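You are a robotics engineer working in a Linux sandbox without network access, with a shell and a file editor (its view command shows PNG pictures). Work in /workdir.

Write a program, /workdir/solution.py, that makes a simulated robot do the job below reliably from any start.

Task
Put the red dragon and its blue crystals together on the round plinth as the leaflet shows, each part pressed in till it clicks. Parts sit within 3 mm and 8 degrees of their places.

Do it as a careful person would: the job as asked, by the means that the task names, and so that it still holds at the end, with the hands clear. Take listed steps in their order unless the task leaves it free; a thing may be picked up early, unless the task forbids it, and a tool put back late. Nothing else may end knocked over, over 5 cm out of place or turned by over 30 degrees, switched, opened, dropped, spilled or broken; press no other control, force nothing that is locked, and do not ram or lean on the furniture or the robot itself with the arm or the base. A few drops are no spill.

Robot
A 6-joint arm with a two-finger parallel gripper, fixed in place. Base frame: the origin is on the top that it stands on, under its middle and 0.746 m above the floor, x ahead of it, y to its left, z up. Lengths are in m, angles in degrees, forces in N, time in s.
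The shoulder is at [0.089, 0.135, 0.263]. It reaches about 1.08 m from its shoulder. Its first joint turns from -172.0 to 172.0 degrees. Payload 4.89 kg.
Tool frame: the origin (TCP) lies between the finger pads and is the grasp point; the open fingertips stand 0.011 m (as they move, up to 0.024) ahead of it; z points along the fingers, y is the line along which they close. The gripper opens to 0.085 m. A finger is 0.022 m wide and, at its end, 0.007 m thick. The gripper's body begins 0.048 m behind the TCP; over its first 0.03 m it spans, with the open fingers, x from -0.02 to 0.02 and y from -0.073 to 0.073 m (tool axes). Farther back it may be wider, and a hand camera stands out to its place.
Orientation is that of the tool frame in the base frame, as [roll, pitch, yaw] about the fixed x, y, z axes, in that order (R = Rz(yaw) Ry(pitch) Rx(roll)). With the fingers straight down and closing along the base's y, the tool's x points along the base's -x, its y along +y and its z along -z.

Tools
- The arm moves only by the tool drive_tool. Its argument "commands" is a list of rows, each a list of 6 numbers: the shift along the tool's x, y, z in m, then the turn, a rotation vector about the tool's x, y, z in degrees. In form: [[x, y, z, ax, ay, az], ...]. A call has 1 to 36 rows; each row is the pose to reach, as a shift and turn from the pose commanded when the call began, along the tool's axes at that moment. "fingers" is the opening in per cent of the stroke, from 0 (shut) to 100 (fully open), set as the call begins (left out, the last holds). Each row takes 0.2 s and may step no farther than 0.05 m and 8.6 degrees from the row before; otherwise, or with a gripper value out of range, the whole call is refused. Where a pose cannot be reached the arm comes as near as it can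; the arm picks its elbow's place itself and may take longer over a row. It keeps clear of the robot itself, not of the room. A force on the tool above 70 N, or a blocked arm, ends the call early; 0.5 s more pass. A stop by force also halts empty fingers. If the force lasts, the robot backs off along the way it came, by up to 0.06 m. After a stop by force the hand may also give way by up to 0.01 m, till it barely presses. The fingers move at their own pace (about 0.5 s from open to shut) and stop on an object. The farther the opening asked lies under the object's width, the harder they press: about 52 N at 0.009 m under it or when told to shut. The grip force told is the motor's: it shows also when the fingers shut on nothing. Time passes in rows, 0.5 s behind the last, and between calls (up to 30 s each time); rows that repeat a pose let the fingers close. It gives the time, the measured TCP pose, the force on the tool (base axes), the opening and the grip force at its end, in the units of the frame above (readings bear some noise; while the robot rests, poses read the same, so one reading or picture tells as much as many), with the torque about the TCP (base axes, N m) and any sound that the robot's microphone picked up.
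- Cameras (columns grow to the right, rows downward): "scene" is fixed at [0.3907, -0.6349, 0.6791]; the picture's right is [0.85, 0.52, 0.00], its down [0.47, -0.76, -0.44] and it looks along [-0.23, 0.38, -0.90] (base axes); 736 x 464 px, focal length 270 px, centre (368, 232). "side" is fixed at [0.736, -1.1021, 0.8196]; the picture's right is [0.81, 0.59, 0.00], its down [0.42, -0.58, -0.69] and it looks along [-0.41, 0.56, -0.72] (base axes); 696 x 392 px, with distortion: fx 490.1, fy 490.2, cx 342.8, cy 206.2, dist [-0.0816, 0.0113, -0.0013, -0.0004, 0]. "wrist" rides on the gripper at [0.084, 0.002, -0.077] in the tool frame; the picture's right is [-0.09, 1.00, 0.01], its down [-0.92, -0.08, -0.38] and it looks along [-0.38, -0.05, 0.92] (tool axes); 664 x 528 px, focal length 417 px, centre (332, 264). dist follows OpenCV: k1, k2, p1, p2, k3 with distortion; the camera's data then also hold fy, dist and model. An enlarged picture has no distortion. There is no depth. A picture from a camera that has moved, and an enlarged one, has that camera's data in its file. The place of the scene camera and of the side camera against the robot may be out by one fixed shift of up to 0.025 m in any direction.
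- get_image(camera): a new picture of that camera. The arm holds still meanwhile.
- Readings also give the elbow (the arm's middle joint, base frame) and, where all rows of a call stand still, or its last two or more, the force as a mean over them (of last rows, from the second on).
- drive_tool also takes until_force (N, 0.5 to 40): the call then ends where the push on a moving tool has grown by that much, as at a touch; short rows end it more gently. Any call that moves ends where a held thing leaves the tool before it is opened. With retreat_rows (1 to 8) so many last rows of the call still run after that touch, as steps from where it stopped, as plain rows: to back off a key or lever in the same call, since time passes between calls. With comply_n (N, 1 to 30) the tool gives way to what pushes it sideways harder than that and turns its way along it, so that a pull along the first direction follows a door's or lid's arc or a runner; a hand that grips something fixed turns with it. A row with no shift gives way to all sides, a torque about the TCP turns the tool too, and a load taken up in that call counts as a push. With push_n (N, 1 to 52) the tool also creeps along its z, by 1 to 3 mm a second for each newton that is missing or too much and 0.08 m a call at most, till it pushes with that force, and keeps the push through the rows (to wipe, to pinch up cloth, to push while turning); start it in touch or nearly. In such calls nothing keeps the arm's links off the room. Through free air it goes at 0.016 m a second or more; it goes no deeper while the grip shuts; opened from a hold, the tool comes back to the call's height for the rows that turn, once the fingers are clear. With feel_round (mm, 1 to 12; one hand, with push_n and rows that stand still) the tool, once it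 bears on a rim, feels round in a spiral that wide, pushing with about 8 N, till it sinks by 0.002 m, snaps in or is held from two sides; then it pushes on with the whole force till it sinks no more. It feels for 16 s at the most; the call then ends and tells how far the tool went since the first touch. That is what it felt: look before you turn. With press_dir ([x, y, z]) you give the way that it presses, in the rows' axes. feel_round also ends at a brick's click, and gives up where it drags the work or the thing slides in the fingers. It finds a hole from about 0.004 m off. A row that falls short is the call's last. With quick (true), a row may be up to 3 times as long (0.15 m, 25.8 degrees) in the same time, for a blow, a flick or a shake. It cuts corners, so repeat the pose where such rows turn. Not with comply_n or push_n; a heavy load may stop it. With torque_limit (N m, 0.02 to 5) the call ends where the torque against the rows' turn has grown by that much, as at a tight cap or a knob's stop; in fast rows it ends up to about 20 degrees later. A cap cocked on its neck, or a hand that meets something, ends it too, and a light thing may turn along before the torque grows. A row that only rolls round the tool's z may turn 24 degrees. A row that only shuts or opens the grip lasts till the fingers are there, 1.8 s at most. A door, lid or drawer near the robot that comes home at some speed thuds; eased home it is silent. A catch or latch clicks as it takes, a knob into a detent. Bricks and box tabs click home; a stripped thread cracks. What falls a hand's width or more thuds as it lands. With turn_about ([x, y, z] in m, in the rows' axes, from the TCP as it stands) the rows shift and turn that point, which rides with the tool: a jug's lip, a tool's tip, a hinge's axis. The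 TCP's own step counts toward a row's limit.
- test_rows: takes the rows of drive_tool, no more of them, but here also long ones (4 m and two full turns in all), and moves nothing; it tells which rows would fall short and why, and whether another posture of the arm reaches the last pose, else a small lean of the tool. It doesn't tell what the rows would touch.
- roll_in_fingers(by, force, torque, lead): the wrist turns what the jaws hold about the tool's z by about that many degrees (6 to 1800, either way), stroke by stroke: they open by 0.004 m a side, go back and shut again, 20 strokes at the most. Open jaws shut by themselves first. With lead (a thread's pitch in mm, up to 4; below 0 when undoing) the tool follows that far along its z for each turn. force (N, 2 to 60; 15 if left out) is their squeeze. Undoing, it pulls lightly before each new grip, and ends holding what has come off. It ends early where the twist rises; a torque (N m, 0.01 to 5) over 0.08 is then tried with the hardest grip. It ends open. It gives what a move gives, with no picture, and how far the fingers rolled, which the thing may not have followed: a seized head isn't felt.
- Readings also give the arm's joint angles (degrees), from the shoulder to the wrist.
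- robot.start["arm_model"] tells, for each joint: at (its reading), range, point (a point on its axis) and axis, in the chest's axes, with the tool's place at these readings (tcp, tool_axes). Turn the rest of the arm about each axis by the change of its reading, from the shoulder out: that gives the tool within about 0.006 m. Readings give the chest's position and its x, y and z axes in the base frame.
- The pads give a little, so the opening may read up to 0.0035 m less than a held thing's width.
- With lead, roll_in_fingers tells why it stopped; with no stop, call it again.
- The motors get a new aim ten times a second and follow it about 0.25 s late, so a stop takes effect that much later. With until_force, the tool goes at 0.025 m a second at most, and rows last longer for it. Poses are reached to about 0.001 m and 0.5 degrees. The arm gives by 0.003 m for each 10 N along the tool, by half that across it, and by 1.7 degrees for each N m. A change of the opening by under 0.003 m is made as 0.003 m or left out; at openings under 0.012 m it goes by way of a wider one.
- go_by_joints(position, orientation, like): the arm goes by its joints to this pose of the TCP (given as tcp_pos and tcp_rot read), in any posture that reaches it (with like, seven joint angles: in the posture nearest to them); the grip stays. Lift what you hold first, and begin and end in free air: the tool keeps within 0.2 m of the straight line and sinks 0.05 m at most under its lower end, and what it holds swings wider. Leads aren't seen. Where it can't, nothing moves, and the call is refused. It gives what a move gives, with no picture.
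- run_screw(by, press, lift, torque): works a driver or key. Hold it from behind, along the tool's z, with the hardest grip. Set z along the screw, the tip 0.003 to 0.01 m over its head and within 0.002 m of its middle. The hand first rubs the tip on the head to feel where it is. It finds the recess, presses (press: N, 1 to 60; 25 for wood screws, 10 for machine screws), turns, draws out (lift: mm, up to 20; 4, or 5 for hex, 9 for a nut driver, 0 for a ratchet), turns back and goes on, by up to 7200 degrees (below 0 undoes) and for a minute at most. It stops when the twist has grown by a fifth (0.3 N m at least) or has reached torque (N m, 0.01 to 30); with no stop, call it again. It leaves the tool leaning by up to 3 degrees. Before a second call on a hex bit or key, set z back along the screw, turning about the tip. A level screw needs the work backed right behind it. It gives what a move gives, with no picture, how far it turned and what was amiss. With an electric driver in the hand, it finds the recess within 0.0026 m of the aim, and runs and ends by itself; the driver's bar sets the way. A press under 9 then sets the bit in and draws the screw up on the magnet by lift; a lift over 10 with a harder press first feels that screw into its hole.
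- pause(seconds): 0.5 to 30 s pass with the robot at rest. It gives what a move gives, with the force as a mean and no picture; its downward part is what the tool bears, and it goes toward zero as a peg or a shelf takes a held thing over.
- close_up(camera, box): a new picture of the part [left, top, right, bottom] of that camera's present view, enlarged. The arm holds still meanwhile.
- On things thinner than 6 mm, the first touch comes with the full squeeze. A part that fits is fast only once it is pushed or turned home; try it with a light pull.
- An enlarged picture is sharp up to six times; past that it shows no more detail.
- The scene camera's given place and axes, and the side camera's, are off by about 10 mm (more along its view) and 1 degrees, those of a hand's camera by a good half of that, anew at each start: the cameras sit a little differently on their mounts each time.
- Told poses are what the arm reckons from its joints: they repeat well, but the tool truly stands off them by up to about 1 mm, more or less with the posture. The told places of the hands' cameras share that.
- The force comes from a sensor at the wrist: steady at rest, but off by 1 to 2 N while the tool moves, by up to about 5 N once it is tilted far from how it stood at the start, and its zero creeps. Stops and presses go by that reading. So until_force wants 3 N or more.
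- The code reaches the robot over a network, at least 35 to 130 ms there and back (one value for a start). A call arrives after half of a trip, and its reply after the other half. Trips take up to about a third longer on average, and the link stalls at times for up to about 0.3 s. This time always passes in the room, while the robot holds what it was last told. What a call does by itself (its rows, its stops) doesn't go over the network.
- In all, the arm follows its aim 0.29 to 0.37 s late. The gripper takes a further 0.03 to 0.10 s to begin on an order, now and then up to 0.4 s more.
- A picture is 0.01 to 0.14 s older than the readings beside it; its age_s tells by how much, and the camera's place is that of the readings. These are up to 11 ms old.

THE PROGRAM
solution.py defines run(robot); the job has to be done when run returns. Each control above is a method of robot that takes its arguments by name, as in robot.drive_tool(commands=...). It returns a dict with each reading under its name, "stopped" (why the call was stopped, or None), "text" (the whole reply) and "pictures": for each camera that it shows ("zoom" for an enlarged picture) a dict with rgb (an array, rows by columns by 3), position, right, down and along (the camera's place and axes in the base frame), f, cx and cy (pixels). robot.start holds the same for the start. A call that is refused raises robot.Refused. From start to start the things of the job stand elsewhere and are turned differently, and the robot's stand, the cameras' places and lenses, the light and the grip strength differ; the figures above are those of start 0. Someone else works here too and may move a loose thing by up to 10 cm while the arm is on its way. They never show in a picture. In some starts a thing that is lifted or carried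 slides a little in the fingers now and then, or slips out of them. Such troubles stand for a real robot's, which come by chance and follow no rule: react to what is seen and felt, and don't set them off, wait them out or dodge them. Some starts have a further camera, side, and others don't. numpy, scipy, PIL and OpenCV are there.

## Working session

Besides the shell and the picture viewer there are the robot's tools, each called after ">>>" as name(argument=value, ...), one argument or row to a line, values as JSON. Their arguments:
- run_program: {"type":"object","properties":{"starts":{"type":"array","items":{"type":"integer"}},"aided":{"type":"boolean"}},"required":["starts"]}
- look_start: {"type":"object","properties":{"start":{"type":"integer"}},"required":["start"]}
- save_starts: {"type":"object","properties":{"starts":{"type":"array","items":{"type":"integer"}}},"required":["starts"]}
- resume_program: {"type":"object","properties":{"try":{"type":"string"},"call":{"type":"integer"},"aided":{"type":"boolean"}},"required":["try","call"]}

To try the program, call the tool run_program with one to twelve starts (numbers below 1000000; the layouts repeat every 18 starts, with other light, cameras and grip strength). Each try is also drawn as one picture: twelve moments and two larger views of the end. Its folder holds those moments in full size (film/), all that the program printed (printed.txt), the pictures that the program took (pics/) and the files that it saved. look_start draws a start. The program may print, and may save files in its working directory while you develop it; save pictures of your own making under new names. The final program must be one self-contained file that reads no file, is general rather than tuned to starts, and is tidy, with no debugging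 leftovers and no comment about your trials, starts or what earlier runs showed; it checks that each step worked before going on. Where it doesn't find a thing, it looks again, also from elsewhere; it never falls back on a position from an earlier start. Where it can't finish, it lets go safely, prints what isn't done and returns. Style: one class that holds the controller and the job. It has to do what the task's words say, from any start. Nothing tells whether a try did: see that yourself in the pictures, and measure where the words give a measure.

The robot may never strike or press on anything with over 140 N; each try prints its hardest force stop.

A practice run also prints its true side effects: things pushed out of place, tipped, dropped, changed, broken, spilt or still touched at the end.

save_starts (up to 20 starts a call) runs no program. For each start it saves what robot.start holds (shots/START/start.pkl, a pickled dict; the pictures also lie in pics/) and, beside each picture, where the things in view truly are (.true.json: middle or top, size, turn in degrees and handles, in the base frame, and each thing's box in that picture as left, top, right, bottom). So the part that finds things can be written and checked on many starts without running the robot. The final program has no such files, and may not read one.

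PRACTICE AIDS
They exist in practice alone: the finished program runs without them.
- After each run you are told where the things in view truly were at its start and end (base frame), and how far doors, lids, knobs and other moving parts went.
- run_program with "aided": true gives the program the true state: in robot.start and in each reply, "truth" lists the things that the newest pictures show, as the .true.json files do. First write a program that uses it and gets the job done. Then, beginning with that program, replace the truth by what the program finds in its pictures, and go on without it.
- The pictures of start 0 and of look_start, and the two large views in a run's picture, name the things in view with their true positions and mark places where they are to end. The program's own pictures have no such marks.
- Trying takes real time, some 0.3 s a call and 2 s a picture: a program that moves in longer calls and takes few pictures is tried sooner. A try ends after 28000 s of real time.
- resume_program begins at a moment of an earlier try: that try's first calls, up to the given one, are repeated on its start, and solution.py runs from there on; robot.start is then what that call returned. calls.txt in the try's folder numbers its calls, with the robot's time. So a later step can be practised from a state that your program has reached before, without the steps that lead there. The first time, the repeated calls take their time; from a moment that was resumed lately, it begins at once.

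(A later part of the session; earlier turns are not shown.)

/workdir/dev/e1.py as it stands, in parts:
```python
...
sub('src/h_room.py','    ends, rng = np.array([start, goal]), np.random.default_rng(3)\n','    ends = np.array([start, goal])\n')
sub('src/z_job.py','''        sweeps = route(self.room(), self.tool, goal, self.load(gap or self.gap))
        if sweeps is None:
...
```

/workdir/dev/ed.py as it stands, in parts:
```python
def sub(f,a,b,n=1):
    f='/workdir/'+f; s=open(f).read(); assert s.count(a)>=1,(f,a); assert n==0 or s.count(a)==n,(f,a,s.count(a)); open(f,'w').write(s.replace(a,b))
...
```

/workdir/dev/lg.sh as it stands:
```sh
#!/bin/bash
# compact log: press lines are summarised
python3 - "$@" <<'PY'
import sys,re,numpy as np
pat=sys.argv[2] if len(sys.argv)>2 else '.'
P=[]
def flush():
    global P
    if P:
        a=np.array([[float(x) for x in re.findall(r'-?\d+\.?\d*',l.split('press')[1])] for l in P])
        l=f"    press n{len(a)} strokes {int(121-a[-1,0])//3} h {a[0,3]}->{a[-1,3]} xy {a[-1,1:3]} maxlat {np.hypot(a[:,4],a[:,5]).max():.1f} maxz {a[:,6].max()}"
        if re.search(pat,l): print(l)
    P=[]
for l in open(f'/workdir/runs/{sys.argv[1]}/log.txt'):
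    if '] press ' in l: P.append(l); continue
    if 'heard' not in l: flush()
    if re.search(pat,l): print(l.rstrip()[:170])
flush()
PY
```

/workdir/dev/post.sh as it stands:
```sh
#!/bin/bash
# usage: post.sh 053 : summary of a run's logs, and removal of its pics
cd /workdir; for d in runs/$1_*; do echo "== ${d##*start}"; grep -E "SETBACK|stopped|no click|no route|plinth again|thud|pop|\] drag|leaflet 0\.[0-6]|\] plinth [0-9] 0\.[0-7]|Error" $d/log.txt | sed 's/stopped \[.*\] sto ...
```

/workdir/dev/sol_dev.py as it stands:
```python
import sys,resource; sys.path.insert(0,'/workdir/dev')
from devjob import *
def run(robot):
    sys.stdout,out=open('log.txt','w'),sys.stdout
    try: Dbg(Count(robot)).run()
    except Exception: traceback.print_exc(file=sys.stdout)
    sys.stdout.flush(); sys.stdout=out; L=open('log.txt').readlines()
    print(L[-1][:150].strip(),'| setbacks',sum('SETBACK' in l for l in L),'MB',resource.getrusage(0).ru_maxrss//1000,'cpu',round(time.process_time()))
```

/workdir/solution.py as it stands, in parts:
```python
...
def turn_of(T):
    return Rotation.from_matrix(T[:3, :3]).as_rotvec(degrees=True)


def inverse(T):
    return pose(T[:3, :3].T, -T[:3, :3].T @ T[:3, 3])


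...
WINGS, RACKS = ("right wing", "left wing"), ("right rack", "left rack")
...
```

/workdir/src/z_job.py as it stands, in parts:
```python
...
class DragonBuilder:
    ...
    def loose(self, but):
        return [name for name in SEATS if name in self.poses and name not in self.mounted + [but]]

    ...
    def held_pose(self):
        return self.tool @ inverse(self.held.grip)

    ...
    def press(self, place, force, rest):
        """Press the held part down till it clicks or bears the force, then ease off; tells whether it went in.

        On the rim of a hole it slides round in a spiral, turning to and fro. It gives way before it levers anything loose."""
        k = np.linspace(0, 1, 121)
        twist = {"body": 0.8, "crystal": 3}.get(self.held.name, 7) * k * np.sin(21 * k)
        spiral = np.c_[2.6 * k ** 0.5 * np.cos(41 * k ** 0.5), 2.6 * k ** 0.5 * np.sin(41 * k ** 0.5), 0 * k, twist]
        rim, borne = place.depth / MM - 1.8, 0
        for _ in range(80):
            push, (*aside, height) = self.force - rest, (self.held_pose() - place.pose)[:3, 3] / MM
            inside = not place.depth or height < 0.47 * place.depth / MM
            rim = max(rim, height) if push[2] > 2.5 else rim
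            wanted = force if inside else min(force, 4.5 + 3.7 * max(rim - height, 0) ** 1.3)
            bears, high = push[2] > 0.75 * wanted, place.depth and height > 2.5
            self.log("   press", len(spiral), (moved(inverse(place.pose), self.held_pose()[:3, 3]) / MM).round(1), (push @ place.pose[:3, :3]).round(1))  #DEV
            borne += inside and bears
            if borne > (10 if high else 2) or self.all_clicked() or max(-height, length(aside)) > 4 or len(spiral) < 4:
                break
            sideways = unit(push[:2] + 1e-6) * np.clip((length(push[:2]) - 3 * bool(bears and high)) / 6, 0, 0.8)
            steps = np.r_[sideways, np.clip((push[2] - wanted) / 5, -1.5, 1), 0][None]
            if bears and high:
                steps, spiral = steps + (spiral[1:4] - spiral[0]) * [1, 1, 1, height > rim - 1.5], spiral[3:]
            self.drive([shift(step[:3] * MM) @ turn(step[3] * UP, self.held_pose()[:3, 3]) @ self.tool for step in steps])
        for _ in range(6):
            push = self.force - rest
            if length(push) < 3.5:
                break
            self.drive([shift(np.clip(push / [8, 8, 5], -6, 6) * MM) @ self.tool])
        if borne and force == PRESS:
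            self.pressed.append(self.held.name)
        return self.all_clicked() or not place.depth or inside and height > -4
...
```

```bash
cd /workdir; for n in crystal body neck head; do echo "== $n"; for d in runs/054_* runs/064_*; do grep -h "SEATED $n" $d/log.txt | tail -1 | sed 's/.*\] \[//; s/\]//' | awk '{printf "%s ", $3}'; done; echo; done; for d in runs/054_* runs/064_*; do dev/lg.sh $(basename $d) "checkpoint|press n|carried" | awk '/checkpoint/{n=$5} /carried/{on=$5} /press n/{print n, on, ($4>0?"spiral":"direct")}'; done | sort | uniq -c
```

```text
== crystal
89.9 -179.7 -0.2 -90.1 -179.9 0.4 -0. -90.5 179.8 -89.8 -179.9 -90.1 -89.9 -0.3 -89.8 -179.8 -0.2 89.2 0.3 -179.6 -179.8 -90.1 89.6 179.8 
== body
-0.2 0.2 -0.1 -0. -0.1 -0.2 -0.1 0.1 -0. 0.1 -0. -0. -0. -0.2 0.2 0. -0. -0.1 0.2 0.1 -0. -0. -0.1 0. 
== neck
1.1 0.1 0.3 1. 0.2 0.1 -1. 0.1 0.3 -0.1 -0.4 0.9 0.6 -0.6 0.1 -0.6 0.1 -0.5 0.4 0.1 -0.3 -1.1 
== head
-0.4 -0.1 0.5 0.2 0.2 -0.1 -0.6 -0.1 0.7 0.5 -0.2 0.5 -0.6 0.3 0.4 -0.4 -0.2 0. -0. 0.3 0.3 0.1 
      1 body left direct
     31 body plinth direct
      2 body plinth spiral
     29 body table direct
      2 crystal left spiral
     22 crystal plinth direct
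      4 crystal plinth spiral
      1 crystal right spiral
     15 crystal table direct
      5 head left direct
     11 head left spiral
     18 head plinth direct
      4 head plinth spiral
      2 head right direct
      4 head right spiral
      1 head table direct
      3 left left spiral
     18 left plinth direct
      7 left plinth spiral
      3 left right spiral
      3 left table direct
      2 neck left direct
     12 neck left spiral
     17 neck plinth direct
      5 neck plinth spiral
      5 neck right spiral
      4 neck table direct
      1 right left spiral
     22 right plinth direct
      3 right plinth spiral
      1 right table direct
      4 tail left direct
     36 tail plinth direct
      7 tail plinth spiral
      3 tail right direct
      3 tail right spiral
      7 tail table direct
```

```bash
cd /workdir; cat > /tmp/e7.py <<'EOF'
import sys; sys.path.insert(0,'/workdir/dev')
from ed import *
f='src/z_job.py'
sub(f,'''        On the rim of a hole it slides round in a spiral, turning to and fro. It gives way before it levers anything loose."""''','''        On the rim of a hole it slides round in a spiral, turning to and fro; once inside, a part that reaches far out
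        is turned straight again. It gives way before it levers anything loose."""''')
sub(f,'''            steps = np.r_[sideways, np.clip((push[2] - wanted) / 5, -1.5, 1), 0][None]
''','''            steps = np.r_[sideways, np.clip((push[2] - wanted) / 5, -1.5, 1), 0][None]
            if inside and place.depth and self.held.name in WINGS + ("tail",):
                steps[0, 3] = np.clip(turn_of(inverse(self.held_pose()) @ place.pose)[2], -1.2, 1.2)
''')
EOF
python3 /tmp/e7.py; cp dev/sol_dev.py solution.py; awk 'length>125 && !/#DEV/ {print FILENAME": "FNR}' src/*.py
```

```text
src/z_job.py: 650
```

>>> run_program(
  starts=[313,338,350,354,359,363,367,368,369,370,371,373],
  aided=true,
)

```text
start 313: the program ran to its end; ended at 1070 s after 735 calls; force stops 0; side effects: none; picture: runs/067_start313/film.png
truly, at the start (base frame, m): dragon plinth middle [0.437, -0.423, 0.005], turned -61.0 degrees; crystal cluster middle [0.516, -0.704, 0.001], turned 57.0 degrees; dragon body middle [0.35, -0.136, 0.015], turned -176.0 degrees; dragon tail middle [0.157, -0.35, 0.001], turned -26.0 degrees; dragon wing middle [0.284, -0.207, 0.055], turned -50.0 degrees; dragon wing middle [0.587, -0.573, 0.055], turned -50.0 degrees; dragon neck middle [0.646, -0.549, 0.001], turned 68.0 degrees; dragon head middle [0.554, -0.802, 0.001], turned -132.0 degrees; leaflet middle [0.652, -0.286, 0.116], turned -60.0 degrees
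truly, at the end (base frame, m): dragon plinth middle [0.436, -0.421, 0.005], turned -61.0 degrees; crystal cluster middle [0.412, -0.473, 0.033], turned -151.0 degrees; dragon body middle [0.443, -0.417, 0.045], turned -61.0 degrees; dragon tail middle [0.502, -0.401, 0.095], turned -62.0 degrees; dragon wing middle [0.415, -0.364, 0.117], turned -62.0 degrees; dragon wing middle [0.472, -0.469, 0.117], turned -61.0 degrees; dragon neck middle [0.415, -0.432, 0.095], turned -61.0 degrees; dragon head middle [0.401, -0.44, 0.134], turned -61.0 degrees; leaflet middle [0.652, -0.286, 0.116], turned -60.0 degrees
The dragon and its crystals are in their places. | setbacks 1 MB 403 cpu 129

start 338: the program ran to its end; ended at 1215 s after 874 calls; force stops 0; side effects: none; picture: runs/067_start338/film.png
truly, at the start (base frame, m): dragon plinth middle [0.207, -0.551, 0.01], turned 103.0 degrees; crystal cluster middle [0.216, -0.229, 0.006], turned 83.0 degrees; dragon body middle [0.243, -0.883, 0.021], turned -17.0 degrees; dragon tail middle [0.407, -0.798, 0.017], turned -143.0 degrees; dragon wing middle [0.153, -0.808, 0.062], turned 94.0 degrees; dragon wing middle [0.116, -0.329, 0.062], turned 94.0 degrees; dragon neck middle [0.076, -0.541, 0.006], turned -95.0 degrees; dragon head middle [0.356, -0.609, 0.006], turned 123.0 degrees
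truly, at the end (base frame, m): dragon plinth middle [0.207, -0.551, 0.01], turned 103.0 degrees; crystal cluster middle [0.246, -0.506, 0.039], turned -78.0 degrees; dragon body middle [0.198, -0.553, 0.051], turned 103.0 degrees; dragon tail middle [0.135, -0.552, 0.103], turned 103.0 degrees; dragon wing middle [0.21, -0.614, 0.126], turned 100.0 degrees; dragon wing middle [0.185, -0.492, 0.126], turned 103.0 degrees; dragon neck middle [0.23, -0.546, 0.103], turned 103.0 degrees; dragon head middle [0.248, -0.542, 0.144], turned 102.0 degrees; leaflet middle [-0.105, -0.509, 0.126], turned 99.0 degrees
The dragon and its crystals are in their places. | setbacks 3 MB 402 cpu 162

start 350: the program ran to its end; ended at 1128 s after 779 calls; force stops 0; side effects: none; picture: runs/067_start350/film.png
truly, at the start (base frame, m): dragon plinth middle [0.05, -0.568, 0.006], turned 0.0 degrees; crystal cluster middle [0.087, -0.407, 0.002], turned -106.0 degrees; dragon body middle [0.312, -0.941, 0.018], turned 151.0 degrees; dragon tail middle [0.291, -0.608, 0.014], turned 30.0 degrees; dragon wing middle [0.086, -0.786, 0.063], turned 92.0 degrees; dragon wing middle [0.068, -0.298, 0.063], turned 92.0 degrees; dragon neck middle [0.28, -0.269, 0.002], turned -105.0 degrees; dragon head middle [0.014, -0.404, 0.002], turned 56.0 degrees; leaflet middle [-0.19, -0.567, 0.129], turned 97.0 degrees
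truly, at the end (base frame, m): dragon plinth middle [0.05, -0.568, 0.006], turned 0.0 degrees; crystal cluster middle [0.088, -0.62, 0.038], turned 0.0 degrees; dragon body middle [0.05, -0.558, 0.051], turned 0.0 degrees; dragon tail middle [0.066, -0.492, 0.108], turned 0.0 degrees; dragon wing middle [-0.017, -0.558, 0.133], turned -1.0 degrees; dragon wing middle [0.117, -0.56, 0.133], turned 0.0 degrees; dragon neck middle [0.05, -0.594, 0.108], turned 0.0 degrees; dragon head middle [0.05, -0.614, 0.151], turned 2.0 degrees; leaflet middle [-0.19, -0.567, 0.129], turned 97.0 degrees
The dragon and its crystals are in their places. | setbacks 0 MB 401 cpu 119

start 354: the program ran to its end; ended at 968 s after 714 calls; force stops 0; side effects: none; picture: runs/067_start354/film.png
truly, at the start (base frame, m): dragon plinth middle [0.297, -0.49, 0.012], turned -100.0 degrees; crystal cluster middle [0.38, -0.18, 0.008], turned 17.0 degrees; dragon body middle [0.389, -0.837, 0.024], turned -5.0 degrees; dragon tail middle [0.416, -0.7, 0.011], turned 163.0 degrees; dragon wing middle [0.214, -0.766, 0.067], turned 93.0 degrees; dragon wing middle [0.185, -0.281, 0.067], turned 93.0 degrees; dragon neck middle [0.414, -0.223, 0.008], turned -37.0 degrees; dragon head middle [0.418, -0.383, 0.008], turned -131.0 degrees
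truly, at the end (base frame, m): dragon plinth middle [0.297, -0.489, 0.012], turned -100.0 degrees; crystal cluster middle [0.24, -0.517, 0.043], turned -12.0 degrees; dragon body middle [0.306, -0.491, 0.056], turned -100.0 degrees; dragon tail middle [0.367, -0.518, 0.111], turned -100.0 degrees; dragon wing middle [0.317, -0.426, 0.136], turned -100.0 degrees; dragon wing middle [0.294, -0.556, 0.136], turned -99.0 degrees; dragon neck middle [0.271, -0.485, 0.111], turned -99.0 degrees; dragon head middle [0.253, -0.482, 0.154], turned -100.0 degrees; leaflet middle [-0.004, -0.513, 0.126], turned 108.0 degrees
The dragon and its crystals are in their places. | setbacks 1 MB 402 cpu 157

start 359: the program ran to its end; ended at 1114 s after 814 calls; force stops 0; side effects: none; picture: runs/067_start359/film.png
truly, at the start (base frame, m): dragon plinth middle [0.234, -0.648, 0.009], turned -31.0 degrees; crystal cluster middle [-0.003, -0.433, 0.005], turned -150.0 degrees; dragon body middle [0.166, -0.859, 0.02], turned 140.0 degrees; dragon tail middle [0.326, -0.887, 0.016], turned 131.0 degrees; dragon wing middle [0.075, -0.823, 0.062], turned 86.0 degrees; dragon wing middle [0.11, -0.343, 0.062], turned 86.0 degrees; dragon neck middle [0.039, -0.561, 0.005], turned -130.0 degrees; dragon head middle [0.244, -0.501, 0.005], turned -104.0 degrees; leaflet middle [-0.169, -0.446, 0.123], turned 87.0 degrees
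truly, at the end (base frame, m): dragon plinth middle [0.234, -0.648, 0.009], turned -31.0 degrees; crystal cluster middle [0.239, -0.709, 0.039], turned -122.0 degrees; dragon body middle [0.238, -0.641, 0.051], turned -31.0 degrees; dragon tail middle [0.283, -0.595, 0.104], turned -30.0 degrees; dragon wing middle [0.184, -0.608, 0.127], turned -32.0 degrees; dragon wing middle [0.292, -0.674, 0.127], turned -31.0 degrees; dragon neck middle [0.221, -0.669, 0.104], turned -31.0 degrees; dragon head middle [0.212, -0.684, 0.145], turned -32.0 degrees
The dragon and its crystals are in their places. | setbacks 0 MB 407 cpu 169

start 363: the program ran to its end; ended at 1505 s after 1039 calls; force stops 0; side effects: none; picture: runs/067_start363/film.png
truly, at the start (base frame, m): dragon plinth middle [0.553, 0.218, 0.006], turned 179.0 degrees; crystal cluster middle [0.299, 0.109, 0.002], turned 96.0 degrees; dragon body middle [0.975, 0.329, 0.017], turned -89.0 degrees; dragon tail middle [0.864, 0.075, 0.005], turned 41.0 degrees; dragon wing middle [0.801, 0.149, 0.057], turned 176.0 degrees; dragon wing middle [0.326, 0.179, 0.057], turned 176.0 degrees; dragon neck middle [0.522, 0.393, 0.002], turned 72.0 degrees; dragon head middle [0.329, 0.268, 0.002], turned -116.0 degrees; leaflet middle [0.612, -0.118, 0.13], turned 173.0 degrees
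truly, at the end (base frame, m): dragon plinth middle [0.553, 0.218, 0.006], turned 178.0 degrees; crystal cluster middle [0.52, 0.266, 0.035], turned 89.0 degrees; dragon body middle [0.553, 0.21, 0.046], turned 178.0 degrees; dragon tail middle [0.537, 0.151, 0.097], turned 179.0 degrees; dragon wing middle [0.613, 0.207, 0.119], turned 177.0 degrees; dragon wing middle [0.492, 0.212, 0.119], turned 178.0 degrees; dragon neck middle [0.553, 0.242, 0.097], turned 178.0 degrees; dragon head middle [0.554, 0.259, 0.136], turned 178.0 degrees
The dragon and its crystals are in their places. | setbacks 5 MB 401 cpu 182

start 367: the program ran to its end; ended at 979 s after 663 calls; force stops 0; side effects: none; picture: runs/067_start367/film.png
truly, at the start (base frame, m): dragon plinth middle [0.437, -0.423, 0.005], turned -61.0 degrees; crystal cluster middle [0.516, -0.704, 0.001], turned 57.0 degrees; dragon body middle [0.35, -0.136, 0.015], turned -176.0 degrees; dragon tail middle [0.157, -0.35, 0.001], turned -26.0 degrees; dragon wing middle [0.284, -0.207, 0.055], turned -50.0 degrees; dragon wing middle [0.587, -0.573, 0.055], turned -50.0 degrees; dragon neck middle [0.646, -0.549, 0.001], turned 68.0 degrees; dragon head middle [0.554, -0.802, 0.001], turned -132.0 degrees; leaflet middle [0.652, -0.286, 0.116], turned -60.0 degrees
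truly, at the end (base frame, m): dragon plinth middle [0.436, -0.421, 0.005], turned -61.0 degrees; crystal cluster middle [0.412, -0.473, 0.033], turned -152.0 degrees; dragon body middle [0.444, -0.417, 0.045], turned -61.0 degrees; dragon tail middle [0.502, -0.401, 0.095], turned -61.0 degrees; dragon wing middle [0.415, -0.365, 0.117], turned -62.0 degrees; dragon wing middle [0.472, -0.47, 0.117], turned -62.0 degrees; dragon neck middle [0.416, -0.432, 0.095], turned -61.0 degrees; dragon head middle [0.401, -0.44, 0.134], turned -62.0 degrees; leaflet middle [0.652, -0.286, 0.116], turned -60.0 degrees
The dragon and its crystals are in their places. | setbacks 0 MB 426 cpu 152

start 368: the program ran to its end; ended at 1311 s after 904 calls; force stops 0; side effects: none; picture: runs/067_start368/film.png
truly, at the start (base frame, m): dragon plinth middle [0.05, -0.568, 0.006], turned 0.0 degrees; crystal cluster middle [0.087, -0.407, 0.002], turned -106.0 degrees; dragon body middle [0.312, -0.941, 0.018], turned 151.0 degrees; dragon tail middle [0.291, -0.608, 0.014], turned 30.0 degrees; dragon wing middle [0.086, -0.786, 0.063], turned 92.0 degrees; dragon wing middle [0.068, -0.298, 0.063], turned 92.0 degrees; dragon neck middle [0.28, -0.269, 0.002], turned -105.0 degrees; dragon head middle [0.014, -0.404, 0.002], turned 56.0 degrees; leaflet middle [-0.19, -0.567, 0.129], turned 97.0 degrees
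truly, at the end (base frame, m): dragon plinth middle [0.049, -0.568, 0.006], turned 0.0 degrees; crystal cluster middle [0.088, -0.621, 0.038], turned 0.0 degrees; dragon body middle [0.049, -0.559, 0.051], turned 0.0 degrees; dragon tail middle [0.066, -0.493, 0.108], turned 0.0 degrees; dragon wing middle [-0.018, -0.559, 0.133], turned 0.0 degrees; dragon wing middle [0.117, -0.561, 0.133], turned -1.0 degrees; dragon neck middle [0.049, -0.595, 0.108], turned 0.0 degrees; dragon head middle [0.049, -0.614, 0.151], turned -1.0 degrees; leaflet middle [-0.192, -0.567, 0.129], turned 97.0 degrees
The dragon and its crystals are in their places. | setbacks 2 MB 411 cpu 150

start 369: the program ran to its end; ended at 1060 s after 705 calls; force stops 0; side effects: none; picture: runs/067_start369/film.png
truly, at the start (base frame, m): dragon plinth middle [0.205, -0.533, 0.009], turned 166.0 degrees; crystal cluster middle [0.263, -0.28, 0.005], turned 91.0 degrees; dragon body middle [0.276, -0.877, 0.021], turned 97.0 degrees; dragon tail middle [0.371, -0.533, 0.008], turned -127.0 degrees; dragon wing middle [0.152, -0.784, 0.066], turned 94.0 degrees; dragon wing middle [0.12, -0.297, 0.066], turned 94.0 degrees; dragon neck middle [0.063, -0.527, 0.005], turned -74.0 degrees; dragon head middle [0.421, -0.61, 0.005], turned 107.0 degrees
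truly, at the end (base frame, m): dragon plinth middle [0.205, -0.533, 0.009], turned 166.0 degrees; crystal cluster middle [0.18, -0.473, 0.041], turned -14.0 degrees; dragon body middle [0.203, -0.542, 0.054], turned 166.0 degrees; dragon tail middle [0.171, -0.603, 0.111], turned 166.0 degrees; dragon wing middle [0.268, -0.559, 0.136], turned 164.0 degrees; dragon wing middle [0.137, -0.525, 0.136], turned 166.0 degrees; dragon neck middle [0.211, -0.507, 0.111], turned 166.0 degrees; dragon head middle [0.216, -0.489, 0.155], turned 166.0 degrees
The dragon and its crystals are in their places. | setbacks 3 MB 406 cpu 173

start 370: the program ran to its end; ended at 1284 s after 826 calls; force stops 0; side effects: none; picture: runs/067_start370/film.png
truly, at the start (base frame, m): dragon plinth middle [0.292, -0.556, 0.007], turned 13.0 degrees; crystal cluster middle [0.12, -0.464, 0.004], turned -43.0 degrees; dragon body middle [0.231, -0.843, 0.019], turned -16.0 degrees; dragon tail middle [0.061, -0.751, 0.015], turned -96.0 degrees; dragon wing middle [0.121, -0.819, 0.061], turned 87.0 degrees; dragon wing middle [0.148, -0.338, 0.061], turned 87.0 degrees; dragon neck middle [0.122, -0.654, 0.003], turned 164.0 degrees; dragon head middle [0.405, -0.756, 0.003], turned 16.0 degrees
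truly, at the end (base frame, m): dragon plinth middle [0.291, -0.557, 0.007], turned 12.0 degrees; crystal cluster middle [0.337, -0.597, 0.038], turned -168.0 degrees; dragon body middle [0.289, -0.548, 0.05], turned 12.0 degrees; dragon tail middle [0.29, -0.484, 0.103], turned 13.0 degrees; dragon wing middle [0.227, -0.562, 0.127], turned 12.0 degrees; dragon wing middle [0.351, -0.535, 0.127], turned 12.0 degrees; dragon neck middle [0.296, -0.581, 0.103], turned 12.0 degrees; dragon head middle [0.3, -0.599, 0.144], turned 12.0 degrees; leaflet middle [-0.15, -0.561, 0.134], turned 89.0 degrees
The dragon and its crystals are in their places. | setbacks 1 MB 405 cpu 681

start 371: the program ran to its end; ended at 1313 s after 902 calls; force stops 0; side effects: none; picture: runs/067_start371/film.png
truly, at the start (base frame, m): dragon plinth middle [0.043, 0.568, 0.004], turned 51.0 degrees; crystal cluster middle [-0.036, 0.286, 0.001], turned -141.0 degrees; dragon body middle [0.087, 0.898, 0.015], turned 176.0 degrees; dragon tail middle [0.047, 0.8, 0.003], turned -26.0 degrees; dragon wing middle [0.194, 0.832, 0.056], turned -91.0 degrees; dragon wing middle [0.189, 0.354, 0.056], turned -91.0 degrees; dragon neck middle [0.132, 0.348, 0.001], turned 48.0 degrees; dragon head middle [0.265, 0.439, 0.001], turned 153.0 degrees; leaflet middle [0.447, 0.559, 0.133], turned -95.0 degrees
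truly, at the end (base frame, m): dragon plinth middle [0.043, 0.568, 0.004], turned 52.0 degrees; crystal cluster middle [0.102, 0.565, 0.034], turned 51.0 degrees; dragon body middle [0.037, 0.573, 0.045], turned 52.0 degrees; dragon tail middle [-0.001, 0.622, 0.096], turned 51.0 degrees; dragon wing middle [-0.002, 0.525, 0.119], turned 51.0 degrees; dragon wing middle [0.075, 0.62, 0.119], turned 52.0 degrees; dragon neck middle [0.062, 0.553, 0.096], turned 51.0 degrees; dragon head middle [0.075, 0.542, 0.137], turned 51.0 degrees; leaflet middle [0.447, 0.559, 0.133], turned -95.0 degrees
The dragon and its crystals are in their places. | setbacks 3 MB 407 cpu 175

start 373: the program ran to its end; ended at 1281 s after 805 calls; force stops 0; side effects: none; picture: runs/067_start373/film.png
truly, at the start (base frame, m): dragon plinth middle [0.237, -0.605, 0.012], turned 166.0 degrees; crystal cluster middle [0.045, -0.373, 0.008], turned 121.0 degrees; dragon body middle [0.035, -0.814, 0.024], turned -161.0 degrees; dragon tail middle [0.162, -0.91, 0.019], turned 53.0 degrees; dragon wing middle [0.115, -0.844, 0.068], turned 91.0 degrees; dragon wing middle [0.107, -0.356, 0.068], turned 91.0 degrees; dragon neck middle [0.052, -0.633, 0.008], turned -123.0 degrees; dragon head middle [0.266, -0.446, 0.007], turned -151.0 degrees; leaflet middle [-0.137, -0.736, 0.133], turned 90.0 degrees
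truly, at the end (base frame, m): dragon plinth middle [0.237, -0.605, 0.012], turned 166.0 degrees; crystal cluster middle [0.213, -0.544, 0.044], turned -104.0 degrees; dragon body middle [0.235, -0.614, 0.056], turned 166.0 degrees; dragon tail middle [0.203, -0.674, 0.113], turned 166.0 degrees; dragon wing middle [0.3, -0.63, 0.138], turned 166.0 degrees; dragon wing middle [0.17, -0.596, 0.138], turned 165.0 degrees; dragon neck middle [0.243, -0.579, 0.113], turned 165.0 degrees; dragon head middle [0.248, -0.56, 0.157], turned 166.0 degrees
The dragon and its crystals are in their places. | setbacks 4 MB 399 cpu 217
```

```bash
cd /workdir && ls && ls runs | tail -30 && dev/post.sh 067 2>&1 | tail -80
```

```text
__pycache__
dev
mont.py
pics
runs
shots
solution.py
src
start0
v
064_start346
064_start347
064_start348
064_start349
064_start350
064_start354
065_start328
066_start355
066_start356
066_start357
066_start358
066_start359
066_start360
066_start361
066_start362
066_start363
066_start364
066_start365
067_start313
067_start338
067_start350
067_start354
067_start359
067_start363
067_start367
067_start368
067_start369
067_start370
067_start371
067_start373
== 313
[407s p63] stopped in row 18: the held thing left the tool
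[416s p63] SETBACK the tail slipped out of the fingers
== 338
[178s p36] stopped in row 3: the held thing left the tool
[182s p36] SETBACK the crystal slipped out of the fingers
[803s p113] SETBACK the fingers didn't get hold of the neck
[1066s p139] stopped in row 2: the held thing left the tool
[1070s p139] SETBACK the head slipped out of the fingers
== 350
== 354
[442s p69] SETBACK the fingers didn't get hold of the tail
== 359
== 363
[176s p35] SETBACK the fingers didn't get hold of the crystal
[207s p40] stopped in row 10: the held thing left the tool
[207s p40] heard: thud [-1.6, -0.3, -0.7]
[216s p40] SETBACK the crystal slipped out of the fingers
[575s p84] stopped in row 5: the held thing left the tool
[580s p84] SETBACK the tail slipped out of the fingers
[892s p122] stopped in row 5: the held thing left the tool
[897s p122] SETBACK the left wing slipped out of the fingers
[1344s p176] heard: thud [-0.5, -0.5, -0.5]
[1350s p176] SETBACK the head slipped out of the fingers
== 367
== 368
[357s p53] SETBACK the body isn't where it was
[510s p71] stopped in row 6: the held thing left the tool
[1156s p149] heard: thud [-0.3, -0.2, 0.3]
[1162s p149] SETBACK the head slipped out of the fingers
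== 369
[190s p34] SETBACK the crystal isn't where it was
[321s p55] stopped in row 5: the held thing left the tool
[329s p55] SETBACK the body slipped out of the fingers
[530s p78] SETBACK the fingers didn't get hold of the tail
== 370
[714s p98] stopped in row 8: the held thing left the tool
[714s p98] heard: thud [1.0, 0.4, -0.2]
[722s p98] SETBACK the neck slipped out of the fingers
[747s p104] drag option [ 0.1 -0.12 0. ] []
[789s p104] drag [ 0.1 -0.12 0. ] touch 1.06 [ 2.2 -0.3 -0.3] tilt 47.0
[794s p104] dragged [ 99.038 -120.151 -21.337] [-0.4 1.6 4.3]
[848s p115] drag option [ 0.09 -0.1 0. ] []
[891s p115] drag [ 0.09 -0.1 0. ] touch -1.06 [ 2.9 -0.6 -1.1] tilt 48.0
[896s p115] dragged [ 88.576 -99.456 -22.16 ] [-2.2 3.3 9.2]
== 371
[669s p93] stopped in row 3: the held thing left the tool
[669s p93] heard: thud [-0.2, 0.3, -0.3]
[676s p93] SETBACK the right wing slipped out of the fingers
[716s p100] stopped in row 5: the held thing left the tool
[721s p100] SETBACK the right wing slipped out of the fingers
[857s p119] stopped in row 3: the held thing left the tool
[860s p119] SETBACK the right wing slipped out of the fingers
== 373
[541s p69] SETBACK there is no place for the tail in this grip
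[570s p73] SETBACK the fingers didn't get hold of the tail
[608s p78] SETBACK there is no place for the tail in this grip
[652s p83] SETBACK there is no place for the tail in this grip
[948s p115] no route [ -98. 59. 49. 80. 99. -151.] [-121. 50. 129. 215. 52. 129.]
5.4G	runs
```

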